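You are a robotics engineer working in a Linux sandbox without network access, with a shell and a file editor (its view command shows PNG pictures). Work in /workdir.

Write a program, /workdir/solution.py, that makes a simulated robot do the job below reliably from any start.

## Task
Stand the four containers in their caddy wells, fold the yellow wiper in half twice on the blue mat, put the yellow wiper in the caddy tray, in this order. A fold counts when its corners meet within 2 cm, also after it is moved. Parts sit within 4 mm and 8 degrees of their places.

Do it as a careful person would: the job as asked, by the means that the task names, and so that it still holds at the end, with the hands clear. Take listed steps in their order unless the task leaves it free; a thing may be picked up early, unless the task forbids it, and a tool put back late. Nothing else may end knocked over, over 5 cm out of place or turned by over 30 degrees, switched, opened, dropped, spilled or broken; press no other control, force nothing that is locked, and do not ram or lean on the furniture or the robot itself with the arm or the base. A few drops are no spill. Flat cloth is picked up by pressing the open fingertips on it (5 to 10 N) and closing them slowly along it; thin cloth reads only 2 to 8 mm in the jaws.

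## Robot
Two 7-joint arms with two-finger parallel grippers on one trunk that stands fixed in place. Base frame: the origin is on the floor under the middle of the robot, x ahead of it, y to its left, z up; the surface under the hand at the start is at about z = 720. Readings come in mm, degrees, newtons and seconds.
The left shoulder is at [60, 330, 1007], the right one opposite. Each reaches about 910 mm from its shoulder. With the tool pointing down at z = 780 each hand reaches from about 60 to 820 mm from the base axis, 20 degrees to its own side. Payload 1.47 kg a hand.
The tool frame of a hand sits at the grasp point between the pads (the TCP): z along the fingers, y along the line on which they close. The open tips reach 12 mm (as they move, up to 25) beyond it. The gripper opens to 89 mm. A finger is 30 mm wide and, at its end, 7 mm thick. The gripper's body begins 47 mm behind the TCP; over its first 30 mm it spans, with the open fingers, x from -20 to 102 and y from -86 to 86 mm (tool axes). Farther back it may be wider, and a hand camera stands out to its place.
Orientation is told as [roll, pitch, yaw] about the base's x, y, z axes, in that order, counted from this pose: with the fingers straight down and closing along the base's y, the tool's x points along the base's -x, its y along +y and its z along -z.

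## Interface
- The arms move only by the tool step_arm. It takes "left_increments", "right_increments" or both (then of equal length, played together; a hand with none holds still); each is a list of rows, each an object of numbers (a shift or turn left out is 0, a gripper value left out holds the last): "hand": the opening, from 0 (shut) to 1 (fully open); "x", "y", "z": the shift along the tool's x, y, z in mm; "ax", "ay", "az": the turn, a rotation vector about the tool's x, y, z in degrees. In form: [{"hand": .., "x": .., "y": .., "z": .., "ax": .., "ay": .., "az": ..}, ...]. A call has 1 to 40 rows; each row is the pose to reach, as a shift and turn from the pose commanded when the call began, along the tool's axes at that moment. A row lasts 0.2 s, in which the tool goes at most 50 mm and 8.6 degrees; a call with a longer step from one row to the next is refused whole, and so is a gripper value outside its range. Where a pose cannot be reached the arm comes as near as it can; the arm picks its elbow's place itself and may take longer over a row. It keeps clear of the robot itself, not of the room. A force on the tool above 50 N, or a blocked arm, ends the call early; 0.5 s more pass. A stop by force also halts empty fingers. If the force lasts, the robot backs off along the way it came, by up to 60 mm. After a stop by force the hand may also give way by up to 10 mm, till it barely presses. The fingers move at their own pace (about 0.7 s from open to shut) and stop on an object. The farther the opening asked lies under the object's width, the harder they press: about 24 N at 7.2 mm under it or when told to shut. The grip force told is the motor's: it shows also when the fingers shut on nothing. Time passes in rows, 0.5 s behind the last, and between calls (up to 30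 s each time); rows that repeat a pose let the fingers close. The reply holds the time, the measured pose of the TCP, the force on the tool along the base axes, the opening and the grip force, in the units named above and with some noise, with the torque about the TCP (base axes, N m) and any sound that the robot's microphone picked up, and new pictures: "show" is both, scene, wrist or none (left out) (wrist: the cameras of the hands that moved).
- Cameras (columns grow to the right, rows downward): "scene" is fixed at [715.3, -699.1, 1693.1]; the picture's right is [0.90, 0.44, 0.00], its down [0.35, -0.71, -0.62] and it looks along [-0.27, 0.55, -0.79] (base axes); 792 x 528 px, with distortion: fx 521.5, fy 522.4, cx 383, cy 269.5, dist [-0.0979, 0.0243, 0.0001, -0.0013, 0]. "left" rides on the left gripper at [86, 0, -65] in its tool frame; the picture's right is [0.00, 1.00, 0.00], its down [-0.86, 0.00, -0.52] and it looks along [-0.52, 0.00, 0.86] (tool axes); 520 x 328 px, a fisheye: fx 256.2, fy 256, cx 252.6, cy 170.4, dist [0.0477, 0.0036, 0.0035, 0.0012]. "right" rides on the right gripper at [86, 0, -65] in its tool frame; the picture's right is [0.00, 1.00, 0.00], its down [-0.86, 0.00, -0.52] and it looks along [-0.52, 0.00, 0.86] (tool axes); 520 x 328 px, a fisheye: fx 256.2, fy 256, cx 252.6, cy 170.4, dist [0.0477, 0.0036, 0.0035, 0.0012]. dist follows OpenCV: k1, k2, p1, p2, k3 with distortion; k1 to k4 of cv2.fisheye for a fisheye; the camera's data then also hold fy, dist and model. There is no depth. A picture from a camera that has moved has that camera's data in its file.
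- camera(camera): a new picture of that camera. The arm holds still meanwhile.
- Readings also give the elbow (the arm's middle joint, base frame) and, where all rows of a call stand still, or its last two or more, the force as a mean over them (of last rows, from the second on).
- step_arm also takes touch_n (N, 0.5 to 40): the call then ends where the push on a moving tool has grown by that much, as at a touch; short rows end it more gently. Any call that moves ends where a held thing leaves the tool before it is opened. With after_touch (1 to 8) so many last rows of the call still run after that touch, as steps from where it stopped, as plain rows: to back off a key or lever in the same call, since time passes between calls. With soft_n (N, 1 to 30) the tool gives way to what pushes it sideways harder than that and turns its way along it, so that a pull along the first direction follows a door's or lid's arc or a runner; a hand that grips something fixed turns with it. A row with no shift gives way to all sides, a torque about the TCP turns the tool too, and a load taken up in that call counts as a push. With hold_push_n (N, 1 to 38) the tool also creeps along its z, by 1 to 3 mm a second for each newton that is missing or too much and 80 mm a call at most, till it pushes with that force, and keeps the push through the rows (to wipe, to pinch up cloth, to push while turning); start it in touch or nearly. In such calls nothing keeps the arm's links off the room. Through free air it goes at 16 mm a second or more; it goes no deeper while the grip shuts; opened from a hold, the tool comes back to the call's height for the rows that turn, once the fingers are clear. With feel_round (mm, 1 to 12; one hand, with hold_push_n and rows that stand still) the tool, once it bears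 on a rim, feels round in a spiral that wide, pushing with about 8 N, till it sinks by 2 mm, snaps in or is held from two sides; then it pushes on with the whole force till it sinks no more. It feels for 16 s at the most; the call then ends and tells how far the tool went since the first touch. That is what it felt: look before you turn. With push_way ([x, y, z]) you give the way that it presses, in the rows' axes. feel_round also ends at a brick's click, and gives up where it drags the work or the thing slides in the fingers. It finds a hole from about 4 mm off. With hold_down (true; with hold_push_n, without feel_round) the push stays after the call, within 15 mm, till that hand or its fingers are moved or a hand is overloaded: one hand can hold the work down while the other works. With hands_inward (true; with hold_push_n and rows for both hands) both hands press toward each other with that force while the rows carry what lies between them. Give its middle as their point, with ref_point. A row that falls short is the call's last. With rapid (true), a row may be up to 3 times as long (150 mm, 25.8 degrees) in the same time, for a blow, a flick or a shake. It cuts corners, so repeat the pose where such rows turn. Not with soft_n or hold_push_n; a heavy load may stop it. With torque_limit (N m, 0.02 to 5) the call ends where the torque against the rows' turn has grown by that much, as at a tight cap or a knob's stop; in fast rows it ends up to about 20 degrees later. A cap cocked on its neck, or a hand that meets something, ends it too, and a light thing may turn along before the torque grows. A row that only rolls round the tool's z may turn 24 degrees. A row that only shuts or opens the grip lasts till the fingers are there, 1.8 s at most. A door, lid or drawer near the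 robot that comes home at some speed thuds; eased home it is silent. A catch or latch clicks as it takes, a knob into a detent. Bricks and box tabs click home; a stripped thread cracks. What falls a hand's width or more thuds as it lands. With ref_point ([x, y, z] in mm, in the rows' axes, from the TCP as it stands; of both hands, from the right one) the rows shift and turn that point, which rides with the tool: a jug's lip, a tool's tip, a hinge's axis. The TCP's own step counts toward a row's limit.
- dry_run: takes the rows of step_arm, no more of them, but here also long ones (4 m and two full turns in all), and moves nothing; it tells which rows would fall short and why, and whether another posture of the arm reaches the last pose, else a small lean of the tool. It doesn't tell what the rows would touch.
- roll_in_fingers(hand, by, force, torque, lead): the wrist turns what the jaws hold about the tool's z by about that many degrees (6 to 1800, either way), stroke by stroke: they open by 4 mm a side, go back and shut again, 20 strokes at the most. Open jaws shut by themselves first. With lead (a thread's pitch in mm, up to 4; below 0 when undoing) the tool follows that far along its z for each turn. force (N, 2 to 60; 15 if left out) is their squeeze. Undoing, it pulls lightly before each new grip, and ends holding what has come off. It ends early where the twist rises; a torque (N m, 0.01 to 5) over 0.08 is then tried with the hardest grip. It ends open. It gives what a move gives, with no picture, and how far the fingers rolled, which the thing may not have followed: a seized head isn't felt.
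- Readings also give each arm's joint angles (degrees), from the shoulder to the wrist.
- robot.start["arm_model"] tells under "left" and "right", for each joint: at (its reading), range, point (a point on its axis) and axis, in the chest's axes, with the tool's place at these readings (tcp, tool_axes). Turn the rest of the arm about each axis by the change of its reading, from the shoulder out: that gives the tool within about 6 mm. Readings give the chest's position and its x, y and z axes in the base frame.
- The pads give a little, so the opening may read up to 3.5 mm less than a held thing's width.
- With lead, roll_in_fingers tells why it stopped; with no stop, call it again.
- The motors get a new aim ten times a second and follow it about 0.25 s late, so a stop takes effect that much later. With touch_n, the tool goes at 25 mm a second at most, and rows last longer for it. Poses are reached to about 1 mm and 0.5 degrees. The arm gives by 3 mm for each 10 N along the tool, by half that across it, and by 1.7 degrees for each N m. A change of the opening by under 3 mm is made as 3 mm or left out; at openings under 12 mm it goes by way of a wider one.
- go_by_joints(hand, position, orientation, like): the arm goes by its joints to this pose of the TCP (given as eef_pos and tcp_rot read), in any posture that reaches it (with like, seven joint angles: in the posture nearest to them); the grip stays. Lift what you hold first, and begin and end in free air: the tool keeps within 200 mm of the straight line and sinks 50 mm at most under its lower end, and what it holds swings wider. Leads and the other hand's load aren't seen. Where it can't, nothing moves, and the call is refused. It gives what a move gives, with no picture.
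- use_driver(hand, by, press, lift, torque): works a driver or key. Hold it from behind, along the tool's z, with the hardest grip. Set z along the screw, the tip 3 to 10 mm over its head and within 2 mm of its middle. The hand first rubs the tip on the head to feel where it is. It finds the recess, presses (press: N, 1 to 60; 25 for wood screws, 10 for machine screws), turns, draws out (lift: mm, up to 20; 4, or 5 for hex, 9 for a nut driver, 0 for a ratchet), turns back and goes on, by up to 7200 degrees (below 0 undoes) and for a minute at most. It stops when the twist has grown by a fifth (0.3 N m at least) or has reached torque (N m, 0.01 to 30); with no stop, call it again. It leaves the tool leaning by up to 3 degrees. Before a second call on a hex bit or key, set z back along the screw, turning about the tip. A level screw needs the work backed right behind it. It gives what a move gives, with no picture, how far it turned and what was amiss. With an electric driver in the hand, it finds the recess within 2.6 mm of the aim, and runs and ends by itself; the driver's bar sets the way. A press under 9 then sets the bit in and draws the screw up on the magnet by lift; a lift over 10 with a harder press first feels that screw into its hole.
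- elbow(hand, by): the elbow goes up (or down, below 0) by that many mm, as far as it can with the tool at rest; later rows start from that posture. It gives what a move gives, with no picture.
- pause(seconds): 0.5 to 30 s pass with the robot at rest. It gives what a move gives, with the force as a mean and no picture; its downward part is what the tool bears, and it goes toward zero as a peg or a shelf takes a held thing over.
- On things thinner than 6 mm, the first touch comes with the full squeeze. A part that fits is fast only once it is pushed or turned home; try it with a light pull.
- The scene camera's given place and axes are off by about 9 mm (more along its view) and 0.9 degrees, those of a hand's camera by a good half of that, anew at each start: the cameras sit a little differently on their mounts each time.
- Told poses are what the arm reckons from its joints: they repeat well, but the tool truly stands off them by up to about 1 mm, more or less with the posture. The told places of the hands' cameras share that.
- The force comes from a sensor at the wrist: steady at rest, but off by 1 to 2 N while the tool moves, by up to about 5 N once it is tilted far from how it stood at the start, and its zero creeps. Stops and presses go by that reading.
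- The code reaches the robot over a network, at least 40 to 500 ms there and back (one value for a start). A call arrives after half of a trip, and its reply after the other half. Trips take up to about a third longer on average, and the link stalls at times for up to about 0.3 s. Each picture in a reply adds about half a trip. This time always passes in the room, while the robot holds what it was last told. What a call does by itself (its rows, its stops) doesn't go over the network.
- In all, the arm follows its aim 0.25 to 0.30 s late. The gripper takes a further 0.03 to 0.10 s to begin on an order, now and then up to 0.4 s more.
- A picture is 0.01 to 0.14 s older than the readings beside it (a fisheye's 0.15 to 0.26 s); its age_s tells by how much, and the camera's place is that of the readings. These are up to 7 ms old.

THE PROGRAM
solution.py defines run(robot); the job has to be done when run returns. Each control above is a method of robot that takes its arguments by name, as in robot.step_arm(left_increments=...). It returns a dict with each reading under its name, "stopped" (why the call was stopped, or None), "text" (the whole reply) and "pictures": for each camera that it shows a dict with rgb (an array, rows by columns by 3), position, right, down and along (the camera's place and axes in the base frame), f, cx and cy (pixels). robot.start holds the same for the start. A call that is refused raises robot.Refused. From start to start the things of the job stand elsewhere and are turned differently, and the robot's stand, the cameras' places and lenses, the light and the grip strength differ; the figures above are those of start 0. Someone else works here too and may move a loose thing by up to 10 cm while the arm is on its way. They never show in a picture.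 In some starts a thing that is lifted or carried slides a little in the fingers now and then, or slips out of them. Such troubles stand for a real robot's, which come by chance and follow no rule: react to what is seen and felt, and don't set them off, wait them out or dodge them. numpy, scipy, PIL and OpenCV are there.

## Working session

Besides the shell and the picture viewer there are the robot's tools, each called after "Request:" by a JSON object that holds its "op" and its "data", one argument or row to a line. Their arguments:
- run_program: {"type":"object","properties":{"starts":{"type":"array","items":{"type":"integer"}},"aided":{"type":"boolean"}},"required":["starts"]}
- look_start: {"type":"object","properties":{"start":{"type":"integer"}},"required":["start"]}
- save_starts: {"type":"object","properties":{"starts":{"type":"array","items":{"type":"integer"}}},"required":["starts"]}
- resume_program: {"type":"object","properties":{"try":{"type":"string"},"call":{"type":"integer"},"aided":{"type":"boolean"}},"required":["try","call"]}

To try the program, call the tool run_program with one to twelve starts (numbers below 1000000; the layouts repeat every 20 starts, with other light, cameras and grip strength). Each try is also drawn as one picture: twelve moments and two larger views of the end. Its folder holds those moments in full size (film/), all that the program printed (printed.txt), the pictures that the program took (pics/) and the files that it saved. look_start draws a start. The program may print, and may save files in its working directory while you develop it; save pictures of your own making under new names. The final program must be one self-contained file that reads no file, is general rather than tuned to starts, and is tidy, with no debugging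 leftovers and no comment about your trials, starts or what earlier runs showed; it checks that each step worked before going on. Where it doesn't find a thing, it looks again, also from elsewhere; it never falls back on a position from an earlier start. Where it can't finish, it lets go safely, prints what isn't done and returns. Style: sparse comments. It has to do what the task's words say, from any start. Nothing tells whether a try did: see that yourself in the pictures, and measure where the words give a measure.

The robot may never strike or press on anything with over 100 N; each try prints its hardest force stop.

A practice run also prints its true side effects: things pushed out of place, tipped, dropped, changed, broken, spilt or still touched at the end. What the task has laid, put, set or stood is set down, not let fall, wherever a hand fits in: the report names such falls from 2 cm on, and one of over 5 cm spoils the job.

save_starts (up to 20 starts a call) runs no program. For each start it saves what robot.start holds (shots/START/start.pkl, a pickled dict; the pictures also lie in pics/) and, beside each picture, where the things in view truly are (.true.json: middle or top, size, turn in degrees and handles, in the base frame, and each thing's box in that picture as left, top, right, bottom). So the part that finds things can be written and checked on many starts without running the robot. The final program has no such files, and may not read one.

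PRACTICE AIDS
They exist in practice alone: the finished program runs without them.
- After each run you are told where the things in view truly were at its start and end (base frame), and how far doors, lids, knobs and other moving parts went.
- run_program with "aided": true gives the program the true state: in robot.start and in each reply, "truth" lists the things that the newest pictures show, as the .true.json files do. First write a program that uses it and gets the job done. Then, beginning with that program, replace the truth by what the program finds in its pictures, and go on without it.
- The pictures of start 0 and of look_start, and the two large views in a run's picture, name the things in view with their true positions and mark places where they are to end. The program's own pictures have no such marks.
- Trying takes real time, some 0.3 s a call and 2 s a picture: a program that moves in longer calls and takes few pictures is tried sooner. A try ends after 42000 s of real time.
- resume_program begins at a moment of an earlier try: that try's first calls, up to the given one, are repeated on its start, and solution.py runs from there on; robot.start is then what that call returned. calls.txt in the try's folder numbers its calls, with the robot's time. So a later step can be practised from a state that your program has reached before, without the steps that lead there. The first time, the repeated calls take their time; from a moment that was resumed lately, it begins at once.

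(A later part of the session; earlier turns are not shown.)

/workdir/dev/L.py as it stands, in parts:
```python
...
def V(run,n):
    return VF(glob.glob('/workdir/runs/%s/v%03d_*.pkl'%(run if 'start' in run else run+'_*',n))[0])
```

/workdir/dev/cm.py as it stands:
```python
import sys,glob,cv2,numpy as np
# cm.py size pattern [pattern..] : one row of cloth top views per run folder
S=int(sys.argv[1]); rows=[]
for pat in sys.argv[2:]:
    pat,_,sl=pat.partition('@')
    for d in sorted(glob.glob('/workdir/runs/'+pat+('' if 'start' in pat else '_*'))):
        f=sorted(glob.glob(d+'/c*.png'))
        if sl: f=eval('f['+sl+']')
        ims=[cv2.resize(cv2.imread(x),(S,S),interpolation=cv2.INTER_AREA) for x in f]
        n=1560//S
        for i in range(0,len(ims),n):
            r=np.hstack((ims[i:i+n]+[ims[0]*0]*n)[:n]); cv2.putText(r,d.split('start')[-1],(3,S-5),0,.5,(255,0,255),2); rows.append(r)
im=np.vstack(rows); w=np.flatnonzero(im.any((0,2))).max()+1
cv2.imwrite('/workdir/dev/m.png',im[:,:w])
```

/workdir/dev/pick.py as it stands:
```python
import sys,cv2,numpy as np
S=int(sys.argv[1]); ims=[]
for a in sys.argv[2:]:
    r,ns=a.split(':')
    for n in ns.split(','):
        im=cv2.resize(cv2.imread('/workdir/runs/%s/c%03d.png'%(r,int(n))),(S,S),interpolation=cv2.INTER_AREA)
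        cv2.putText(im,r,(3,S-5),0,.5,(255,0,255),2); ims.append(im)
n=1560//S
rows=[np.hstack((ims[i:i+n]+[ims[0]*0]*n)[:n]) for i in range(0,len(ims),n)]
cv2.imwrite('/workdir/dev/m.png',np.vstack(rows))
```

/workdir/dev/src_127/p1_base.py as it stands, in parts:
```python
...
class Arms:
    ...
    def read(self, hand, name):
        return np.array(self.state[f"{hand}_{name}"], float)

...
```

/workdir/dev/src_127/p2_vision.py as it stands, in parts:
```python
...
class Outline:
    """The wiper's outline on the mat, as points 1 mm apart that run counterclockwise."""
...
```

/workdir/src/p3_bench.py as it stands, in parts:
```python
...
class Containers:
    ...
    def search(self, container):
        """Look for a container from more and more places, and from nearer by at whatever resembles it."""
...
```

```bash
cd /workdir; cat dev/L.py; cat > dev/t11.py <<'E'
exec(open('/workdir/dev/L.py').read())
import re,glob
rows=[]
for d in sorted(glob.glob('/workdir/runs/1[23]7_start*')):
    run=d.split('/')[-1]; L=open(d+'/log.txt').read().split('\n'); near=None; hands=0; last=None; anchor=None; gap=0
    for i,l in enumerate(L):
        w=l.split()
        if not w: continue
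        if w[0]=='CLOTH': near=float(w[3])-205
        if near is None: continue
        if w[0]=='stretch': gap=float(w[1])
        if w[0]=='ROUND':
            anchor='{}' not in l
            if not anchor: gap=0
        if w[0]=='T' and w[2]=='round' and anchor:
            n=int(w[1][1:]); v,t=V(run,n)
            o=Outline(v,v.origin[:2],near)
            h=next((x for x in L[i:i+3] if 'HOLD' in x),None)
            ws=[]
            for x in L[i+1:]:
                if x.startswith('ROUND'): break
                if 'press' in x: ws+=re.findall(r'\(([\d.-]+),',x)
            m=re.search(r'(\S+) span .* true (.*)',h) if h else None
            rows.append((gap>0,o.mask.sum()/296**2,o.depth.max(),run,n,int(gap),m and m[1],m and m[2],ws))
for r in sorted(rows,key=lambda r:(r[0],r[2])): print('%d %.2f %3.0f'%r[:3],*r[3:])
E
python3 dev/t11.py
```

```text
import pickle,sys,time,glob
for f in sorted(glob.glob('/workdir/src/p*.py')): exec(open(f).read())
np.set_printoptions(precision=2,suppress=True,linewidth=170)
def note(*a): pass
def VF(f):
    p,m,t=pickle.load(open(f,'rb'))
    return View(p,m),{x['name']:x for x in (t or [])}
def V(run,n):
    return VF(glob.glob('/workdir/runs/%s/v%03d_*.pkl'%(run if 'start' in run else run+'_*',n))[0])
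0 0.11  36 137_start23 69 0 None None []
0 0.16  37 127_start12 70 0 None None []
0 0.12  37 127_start12 67 0 None None []
0 0.17  37 127_start18 43 0 None None []
0 0.25  44 127_start9 54 0 0.60 (3, [45.0, 75.0]) ['6.8']
0 0.19  44 137_start38 37 0 None None []
0 0.18  45 127_start12 73 0 None None []
0 0.16  47 127_start18 46 0 None None []
0 0.15  48 127_start10 68 0 None None []
0 0.18  50 137_start23 72 0 None None []
0 0.20  52 137_start33 68 0 None None []
0 0.22  54 137_start31 60 0 0.62 (0, [58.0, 163.0]) ['6.5']
0 0.26  54 137_start27 45 0 1.34 (0, [94.0, 127.0]) ['2.7']
0 0.17  54 137_start21 68 0 None None []
0 0.30  54 127_start15 54 0 1.10 (3, [26.0, 74.0]) ['6.9']
0 0.20  54 137_start28 65 0 None None []
0 0.25  55 137_start24 74 0 1.32 (3, [127.0, 145.0]) ['2.6']
0 0.28  56 127_start4 45 0 1.27 (2, [2.0, 63.0]) ['2.3']
0 0.24  56 137_start37 55 0 0.69 (3, [59.0, 84.0]) ['5.3', '3.6']
0 0.23  56 137_start23 55 0 0.19 (2, [5.0, 141.0]) ['5.9', '5.9']
0 0.26  57 127_start18 49 0 1.05 (2, [1.0, 113.0]) ['2.4']
0 0.26  58 137_start38 53 0 0.65 (1, [9.0, 35.0]) ['2.3']
0 0.25  58 137_start38 65 0 None None []
0 0.30  59 127_start15 41 0 1.24 (0, [3.0, 47.0]) ['3.2']
0 0.33  59 127_start6 43 0 1.37 (0, [102.0, 150.0]) ['3.2']
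0 0.27  59 137_start24 45 0 1.30 (2, [2.0, 64.0]) ['2.6']
0 0.24  60 137_start38 40 0 0.81 (3, [4.0, 69.0]) ['4.3']
0 0.28  61 127_start4 58 0 0.81 (1, [4.0, 159.0]) ['2.3']
0 0.33  62 127_start14 67 0 1.33 (0, [1.0, 68.0]) ['2.6']
0 0.29  62 127_start19 74 0 1.29 (2, [4.0, 63.0]) ['2.5']
0 0.27  64 127_start18 53 0 0.80 (3, [48.0, 79.0]) ['8.8']
0 0.29  65 127_start10 54 0 1.31 (2, [2.0, 118.0]) ['2.2']
0 0.30  65 137_start33 71 0 1.34 (2, [2.0, 99.0]) ['2.3']
0 0.33  65 137_start25 51 0 0.91 (1, [1.0, 72.0]) ['2.6']
0 0.29  66 137_start25 76 0 0.86 (3, [3.0, 35.0]) ['1.3', '3.5']
0 0.35  66 137_start21 71 0 1.29 (3, [1.0, 63.0]) ['2.4']
0 0.31  67 137_start31 37 0 0.65 (2, [2.0, 117.0]) ['2.7']
0 0.32  67 137_start22 74 0 1.35 (0, [3.0, 133.0]) ['2.3']
0 0.28  68 137_start27 58 0 None None []
0 0.30  69 127_start11 37 0 0.87 (2, [3.0, 119.0]) ['2.4']
0 0.38  69 127_start10 65 0 1.18 (0, [2.0, 89.0]) ['3.0']
0 0.29  70 127_start9 42 0 1.29 (0, [2.0, 60.0]) ['4.0']
0 0.34  73 137_start37 75 0 1.11 (0, [1.0, 73.0]) ['8.0', '8.3']
0 0.30  73 137_start21 56 0 1.00 (3, [122.0, 147.0]) ['2.7']
0 0.42  74 127_start12 51 0 1.27 (1, [2.0, 53.0]) ['2.5']
0 0.35  74 137_start22 60 0 1.37 (1, [2.0, 3.0]) ['2.6']
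0 0.30  74 127_start16 55 0 0.98 (3, [145.0, 147.0]) ['5.5']
0 0.34  74 127_start12 76 0 None None []
0 0.32  74 137_start23 75 0 1.21 (1, [2.0, 169.0]) ['2.5']
0 0.33  74 137_start22 47 0 1.26 (0, [3.0, 86.0]) ['2.3']
0 0.41  76 127_start14 51 0 1.29 (1, [2.0, 86.0]) ['2.6']
0 0.36  77 137_start33 48 0 None None []
0 0.36  77 137_start21 37 0 1.33 (0, [1.0, 116.0]) ['2.4']
0 0.35  77 127_start16 45 0 1.35 (1, [2.0, 52.0]) ['2.3']
0 0.36  80 137_start33 53 0 None None []
0 0.44  86 127_start4 55 0 None None []
0 0.41  87 137_start27 61 0 1.26 (3, [2.0, 177.0]) ['2.3']
0 0.41  95 137_start28 49 0 1.35 (1, [2.0, 171.0]) ['2.9']
0 0.57  97 137_start24 59 0 1.32 (1, [2.0, 80.0]) ['2.6']
0 0.48 100 137_start33 56 0 0.00 (2, [44.0, 90.0]) ['3.1']
0 0.62 101 137_start25 66 0 1.33 (1, [2.0, 110.0]) ['2.6']
0 0.51 106 137_start28 68 0 1.35 (1, [3.0, 125.0]) ['2.4']
1 0.17  42 127_start16 63 248 0.11 (2, [6.0, 59.0]) ['3.7']
1 0.24  42 127_start9 56 258 0.45 (0, [63.0, 74.0]) ['7.6']
1 0.24  44 127_start9 58 258 0.59 (3, [21.0, 51.0]) ['6.5']
1 0.18  44 127_start16 61 257 0.10 (2, [8.0, 54.0]) ['3.9']
1 0.23  44 137_start24 76 251 1.20 (2, [2.0, 7.0]) ['3.2']
1 0.21  45 137_start38 42 252 0.94 (1, [99.0, 122.0]) ['7.3', '7.3']
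1 0.24  46 127_start15 62 263 0.36 (0, [1.0, 30.0]) ['4.1']
1 0.19  46 137_start24 47 272 0.47 (1, [7.0, 75.0]) ['8.0', '2.6']
1 0.20  46 137_start21 59 249 0.13 (1, [53.0, 124.0]) ['7.5', '4.5']
1 0.27  47 127_start15 56 253 0.31 (0, [4.0, 48.0]) ['5.6']
1 0.25  48 137_start22 62 276 0.97 (3, [3.0, 20.0]) ['2.0']
1 0.20  48 137_start21 63 247 0.25 (1, [37.0, 139.0]) ['3.3']
1 0.27  49 137_start24 78 297 0.39 (0, [36.0, 48.0]) ['5.1', '5.1', '6.1']
1 0.27  49 127_start15 58 264 0.28 (1, [60.0, 61.0]) ['8.8']
1 0.24  49 127_start15 60 253 0.89 (2, [3.0, 17.0]) ['5.2']
1 0.31  49 137_start31 41 239 0.57 (2, [75.0, 119.0]) ['7.1', '9.2', '3.2']
1 0.28  50 127_start9 60 261 0.85 (0, [3.0, 46.0]) ['2.9']
1 0.22  50 137_start27 54 251 0.97 (0, [47.0, 54.0]) ['2.3']
1 0.26  52 137_start25 82 240 1.28 (0, [67.0, 72.0]) ['4.8', '3.2']
1 0.23  53 137_start38 59 231 0.24 (1, [8.0, 197.0]) ['2.6']
1 0.25  53 137_start25 78 240 0.47 (2, [86.0, 92.0]) ['1.9', '5.8', '7.0']
1 0.23  54 137_start21 61 238 0.06 (3, [110.0, 142.0]) ['3.6']
1 0.25  55 137_start27 50 299 0.53 (0, [2.0, 41.0]) ['3.1']
1 0.24  55 137_start21 65 245 0.77 (3, [3.0, 64.0]) ['1.5', '0.0', '5.7']
1 0.24  55 137_start27 63 281 0.27 (1, [46.0, 162.0]) ['3.1']
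1 0.24  55 137_start38 61 242 0.21 (1, [4.0, 212.0]) ['2.3']
1 0.30  56 127_start9 44 264 0.88 (3, [2.0, 112.0]) ['3.6']
1 0.22  56 137_start31 62 209 0.59 (0, [0.0, 148.0]) ['3.2']
1 0.21  58 137_start31 61 193 0.50 (2, [81.0, 85.0]) ['5.6', '6.8']
1 0.30  58 127_start16 59 281 0.91 (0, [2.0, 11.0]) ['4.4']
1 0.24  58 137_start38 56 211 0.62 (1, [13.0, 163.0]) ['2.3']
1 0.24  59 137_start38 57 208 0.74 (0, [47.0, 48.0]) ['4.3']
1 0.32  59 127_start4 60 282 1.32 (0, [1.0, 77.0]) ['3.2']
1 0.31  59 127_start4 47 282 1.34 (1, [2.0, 120.0]) ['2.3']
1 0.28  60 137_start27 52 229 0.66 (3, [55.0, 164.0]) ['3.1']
1 0.35  62 127_start14 68 338 0.97 (2, [2.0, 126.0]) ['2.6']
1 0.29  62 127_start18 54 194 1.35 (0, [0.0, 110.0]) ['2.7']
1 0.35  63 127_start9 62 280 1.26 (2, [3.0, 76.0]) ['3.2']
1 0.33  65 127_start6 46 327 1.36 (1, [1.0, 95.0]) ['2.2']
1 0.32  66 137_start25 80 258 0.61 (2, [5.0, 31.0]) ['3.2']
1 0.37  67 137_start31 39 225 1.33 (1, [0.0, 120.0]) ['2.4']
1 0.30  68 127_start16 57 233 0.92 (2, [2.0, 38.0]) ['2.8']
1 0.34  68 127_start15 64 257 0.75 (1, [101.0, 104.0]) ['9.9']
1 0.32  69 137_start38 44 225 1.23 (2, [45.0, 195.0]) ['3.3']
1 0.40  70 127_start6 45 242 0.98 (2, [3.0, 69.0]) ['2.9']
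1 0.34  71 137_start27 46 216 1.35 (2, [3.0, 31.0]) ['6.7', '5.7', '5.7']
1 0.31  71 137_start21 57 197 0.87 (1, [71.0, 103.0]) ['6.0']
1 0.43  71 137_start25 53 300 1.26 (2, [1.0, 137.0]) ['3.5']
1 0.29  71 137_start31 63 192 0.58 (1, [23.0, 39.0]) ['5.6', '2.7']
1 0.34  72 137_start24 60 349 1.38 (0, [1.0, 147.0]) ['2.9']
1 0.38  74 127_start12 53 284 1.34 (0, [2.0, 117.0]) ['2.5']
1 0.37  75 137_start38 55 250 0.53 (0, [9.0, 46.0]) ['6.9', '5.6', '4.3']
1 0.41  75 137_start33 72 319 0.72 (1, [5.0, 36.0]) ['0.0', '3.1']
1 0.43  76 127_start19 76 252 1.29 (1, [2.0, 83.0]) ['2.5']
1 0.38  77 127_start14 69 385 1.13 (1, [2.0, 123.0]) ['2.6']
1 0.36  77 137_start22 76 265 0.50 (2, [58.0, 73.0]) ['8.2', '7.3', '5.0']
1 0.37  77 137_start25 67 320 1.39 (0, [2.0, 142.0]) ['2.6']
1 0.37  78 137_start28 70 268 1.36 (2, [2.0, 107.0]) ['2.4']
1 0.36  78 137_start27 48 278 0.88 (2, [5.0, 166.0]) ['2.7']
1 0.40  78 137_start31 65 225 1.09 (3, [1.0, 234.0]) ['2.4']
1 0.35  78 137_start23 77 256 0.90 (0, [2.0, 71.0]) ['4.5']
1 0.37  78 137_start28 51 265 1.35 (0, [2.0, 80.0]) ['2.4']
1 0.38  78 127_start10 66 350 1.36 (1, [0.0, 79.0]) ['1.9']
1 0.32  79 137_start27 64 348 1.35 (0, [30.0, 57.0]) ['2.7']
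1 0.37  81 127_start11 39 276 1.34 (3, [3.0, 82.0]) ['2.4']
1 0.44  82 137_start33 58 247 1.33 (0, [3.0, 112.0]) ['2.3']
1 0.40  82 127_start18 51 247 1.22 (1, [2.0, 163.0]) ['1.2']
1 0.43  82 137_start38 48 260 1.33 (0, [1.0, 194.0]) ['2.3']
1 0.40  82 137_start21 73 273 1.30 (2, [0.0, 47.0]) ['2.7']
1 0.38  83 137_start23 57 246 1.21 (3, [1.0, 63.0]) ['2.0']
1 0.41  84 137_start31 44 317 1.17 (1, [3.0, 49.0]) ['2.4']
1 0.43  84 137_start23 60 389 1.31 (0, [1.0, 165.0]) ['2.5']
1 0.44  85 137_start24 49 266 1.32 (1, [1.0, 122.0]) ['2.6']
1 0.40  88 137_start31 67 246 0.59 (0, [100.0, 113.0]) ['6.8', '4.8', '6.0']
1 0.51  88 127_start14 52 355 1.37 (0, [1.0, 50.0]) ['2.6']
1 0.46  90 127_start11 43 239 1.36 (1, [0.0, 184.0]) ['2.4']
1 0.48  91 137_start37 59 265 1.13 (0, [4.0, 228.0]) ['4.1']
1 0.44  92 137_start22 64 269 1.38 (3, [3.0, 251.0]) ['2.3']
1 0.49  93 127_start15 43 298 1.33 (1, [2.0, 111.0]) ['2.4']
1 0.42  95 127_start11 55 251 1.21 (1, [4.0, 121.0]) ['6.3']
1 0.50  95 137_start37 57 261 1.33 (1, [1.0, 107.0]) ['2.4']
1 0.42  95 137_start27 67 252 1.29 (2, [1.0, 146.0]) ['2.7']
1 0.53  97 127_start10 55 315 1.27 (1, [2.0, 91.0]) ['2.2']
1 0.49  97 137_start38 46 273 1.30 (1, [0.0, 91.0]) ['2.3']
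1 0.47  97 137_start21 41 250 1.39 (2, [2.0, 124.0]) ['2.4']
1 0.48  97 127_start11 45 220 1.34 (3, [2.0, 100.0]) ['2.4']
1 0.46  97 127_start11 49 254 1.10 (1, [3.0, 100.0]) ['2.4']
1 0.53  98 137_start21 39 277 1.28 (1, [2.0, 132.0]) ['2.4']
1 0.60  99 127_start16 46 310 1.38 (0, [2.0, 103.0]) ['2.8']
1 0.53 101 137_start27 68 213 1.34 (3, [2.0, 206.0]) ['2.3']
1 0.53 101 137_start31 43 231 1.32 (0, [2.0, 212.0]) ['2.7']
1 0.50 101 137_start27 65 215 1.32 (1, [33.0, 208.0]) ['3.1']
1 0.54 104 127_start11 50 217 1.33 (2, [1.0, 207.0]) ['2.4']
1 0.52 105 137_start37 63 244 1.37 (2, [2.0, 133.0]) ['3.6']
1 0.55 105 127_start11 47 249 1.09 (0, [24.0, 232.0]) ['3.5']
1 0.50 105 137_start38 49 218 1.19 (3, [2.0, 202.0]) ['2.3']
1 0.51 106 137_start37 65 246 1.30 (1, [3.0, 153.0]) ['3.6']
1 0.55 106 137_start37 61 237 1.37 (3, [1.0, 162.0]) ['2.0']
1 0.56 110 127_start11 53 246 0.95 (0, [24.0, 227.0]) ['3.1']
1 0.63 110 127_start4 62 237 0.79 (2, [24.0, 237.0]) ['2.9']
1 0.59 113 127_start11 51 212 1.35 (3, [1.0, 222.0]) ['2.4']
1 0.64 115 137_start23 59 258 0.93 (1, [2.0, 206.0]) ['2.5']
1 0.65 116 127_start11 44 195 1.20 (2, [2.0, 208.0]) ['2.4']
1 0.60 117 127_start15 45 239 1.35 (2, [3.0, 164.0]) ['2.4']
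1 0.69 120 127_start11 41 252 1.21 (0, [35.0, 246.0]) ['3.5']
1 0.73 125 127_start6 48 250 1.26 (0, [28.0, 217.0]) ['10.8']
```

```bash
cd /workdir; grep -n "T hang\|HOLD\|stretch\|ROUND" runs/127_start11/log.txt | cut -c1-170; python3 dev/cm.py 390 "127_start11@2:14"
```

```text
57:ROUND 0 t 167.70 {}
60:  T hang [[405,206,1004],[423,180,923],[392,141,796],[398,236,875]] d [87,136,124,133,218,78] 0.14
61:ROUND 1 t 202.40 {'left': 0.0}
64:  HOLD right [325.  180.7] -163.84 0.87 span 235.18 true (2, [3.0, 119.0])
68:  stretch 276.33 0.50 -0.60
69:  T hang [[402,213,1003],[404,165,899],[387,-74,1047],[362,107,899]] d [115,282,235,154,291,72] 0.18
73:ROUND 2 t 253.50 {'right': np.float64(0.8746419565368696)}
77:  HOLD left [392.6  74. ] 167.51 1.34 span 202.95 true (3, [3.0, 82.0])
80:  stretch 252.12 3.15 -0.20
81:  T hang [[395,184,802],[365,-43,802],[392,-64,1045],[378,223,1032]] d [229,245,288,234,347,352] 0.12
84:ROUND 3 t 299.30 {'left': np.float64(1.3357450889212732)}
88:  HOLD right [297.8 252.6] 156.59 1.21 span 219.55 true (0, [35.0, 246.0])
92:  stretch 239.14 1.15 -0.35
93:  T hang [[395,-40,1050],[417,-75,835],[497,161,838],[392,220,1041]] d [219,249,236,260,309,361] 0.15
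98:ROUND 4 t 345.90 {'right': np.float64(1.205352377869524)}
101:  HOLD left [344.2 -46.6] -156.37 1.36 span 172.64 true (1, [0.0, 184.0])
104:  stretch 195.92 0.15 -0.75
105:  T hang [[393,-23,1049],[387,184,1030],[382,195,798],[368,32,857]] d [208,232,174,201,333,231] 0.14
107:ROUND 5 t 387.80 {'left': np.float64(1.3594107653887086)}
110:  HOLD right [320.5 278.7] 149.25 1.20 span 189.20 true (2, [2.0, 208.0])
112:  stretch 220.89 0.55 -0.35
113:  T hang [[409,52,848],[393,199,1029],[381,-50,1045],[430,-31,795]] d [234,250,255,101,224,330] 0.14
115:ROUND 6 t 430.00 {'right': np.float64(1.2013492899780975)}
118:  HOLD left [316.5  26. ] -177.53 1.34 span 226.52 true (3, [2.0, 100.0])
121:  stretch 249.25 2.55 -0.15
122:  T hang [[411,182,798],[461,-43,886],[392,-62,1050],[381,220,1043]] d [247,179,282,250,351,317] 0.15
125:ROUND 7 t 475.20 {'left': np.float64(1.343050251565848)}
128:  HOLD right [324.7 229.2] 166.87 1.09 span 205.55 true (0, [24.0, 232.0])
130:  stretch 254.01 2.60 -0.30
131:  T hang [[393,-52,1054],[431,-23,826],[487,32,930],[392,226,1042]] d [233,130,243,278,177,332] 0.15
135:ROUND 8 t 526.40 {'right': np.float64(1.094119755939456)}
138:  HOLD left [337.9  -1.3] -166.24 1.10 span 196.09 true (1, [3.0, 100.0])
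141:  stretch 217.95 1.55 -0.30
142:  T hang [[393,-35,1054],[381,202,1034],[420,161,770],[354,-14,863]] d [238,270,209,196,346,277] 0.15
143:ROUND 9 t 563.80 {'left': np.float64(1.0973688342029244)}
146:  HOLD right [304.9 231.3] 167.89 1.33 span 212.35 true (2, [1.0, 207.0])
148:  stretch 212.44 1.20 -0.10
149:  T hang [[419,69,796],[393,203,1036],[382,-45,1047],[458,-38,805]] d [276,248,254,114,278,340] 0.13
151:ROUND 10 t 602.90 {'right': np.float64(1.3314500899226105)}
154:  HOLD left [302.3 -42.8] -151.99 1.35 span 213.30 true (3, [1.0, 222.0])
158:  stretch 246.29 1.75 -0.20
159:  T hang [[379,181,807],[477,-14,891],[393,-63,1046],[382,217,1042]] d [234,183,280,238,342,292] 0.14
162:ROUND 11 t 649.10 {'left': np.float64(1.3458658135615171)}
165:  HOLD right [325.2 220.6] 168.66 0.95 span 206.80 true (0, [24.0, 227.0])
168:  stretch 251.64 1.65 -0.25
169:  T hang [[394,-50,1051],[442,-33,831],[411,54,871],[392,222,1043]] d [226,101,241,272,209,335] 0.15
173:ROUND 12 t 695.00 {'right': np.float64(0.9517898773560007)}
177:  HOLD left [340.2  -1.6] -166.30 1.21 span 194.06 true (1, [4.0, 121.0])
180:  stretch 215.94 3.55 -0.35
181:  T hang [[391,-32,1051],[387,193,1030],[431,187,795],[373,-9,875]] d [226,239,219,178,339,255] 0.15
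183:ROUND 13 t 742.00 {'left': np.float64(1.2094316437425818)}
```

View /workdir/dev/m.png

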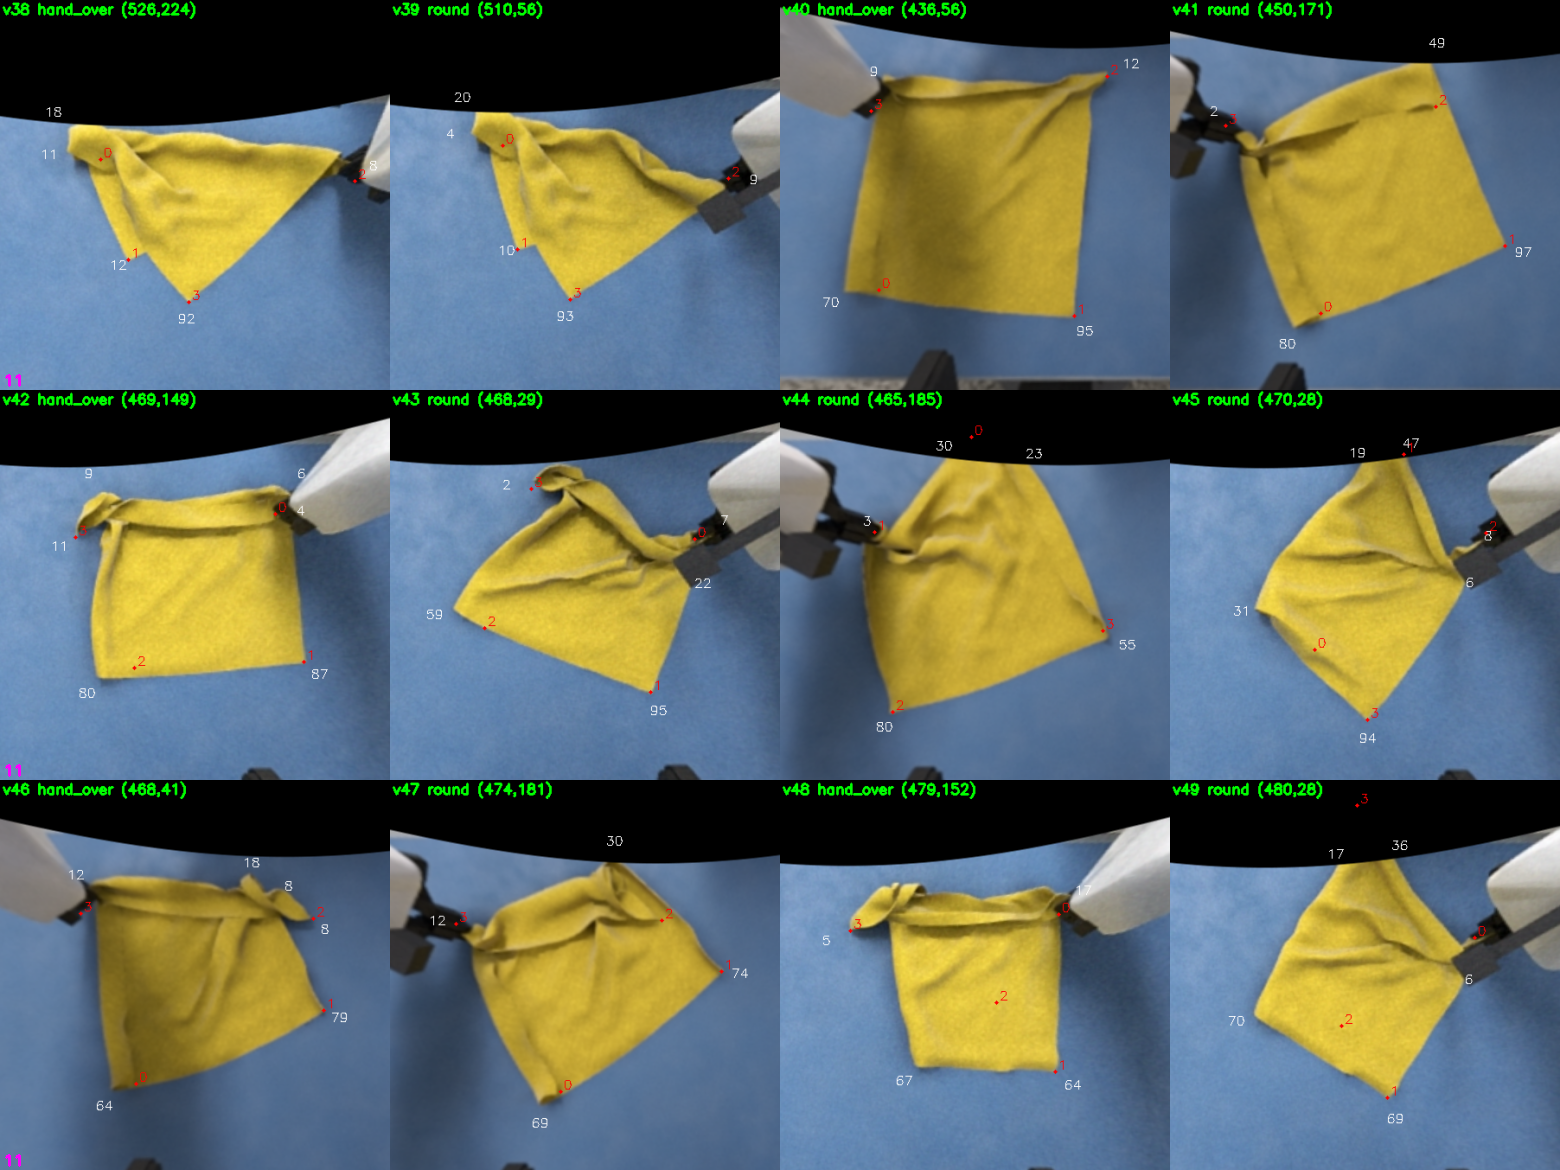

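```bash
cd /workdir; python3 dev/pick.py 300 137_start33:48,49,53,54,56 127_start4:55,56 127_start12:76,77 137_start28:68; grep -h "T v0\?\(48\|53\|56\) " runs/137_start33/log.txt;  grep -h "T v55 " runs/127_start4/log.txt
```

```text
  T v48 round [[648,378,721],[629,295,730],[481,221,729],[641,155,727]] d [86,165,173,223,229,141] 0.38
  T v53 round [[549,299,721],[500,203,735],[676,143,721],[675,304,758]] d [109,186,165,131,201,203] 0.38
  T v56 round [[643,253,725],[659,345,755],[575,188,721],[455,215,726]] d [98,181,123,192,94,244] 0.49
  T v55 round [[537,223,721],[317,330,721],[605,270,725],[605,401,747]] d [245,294,133,192,83,298] 0.44
```

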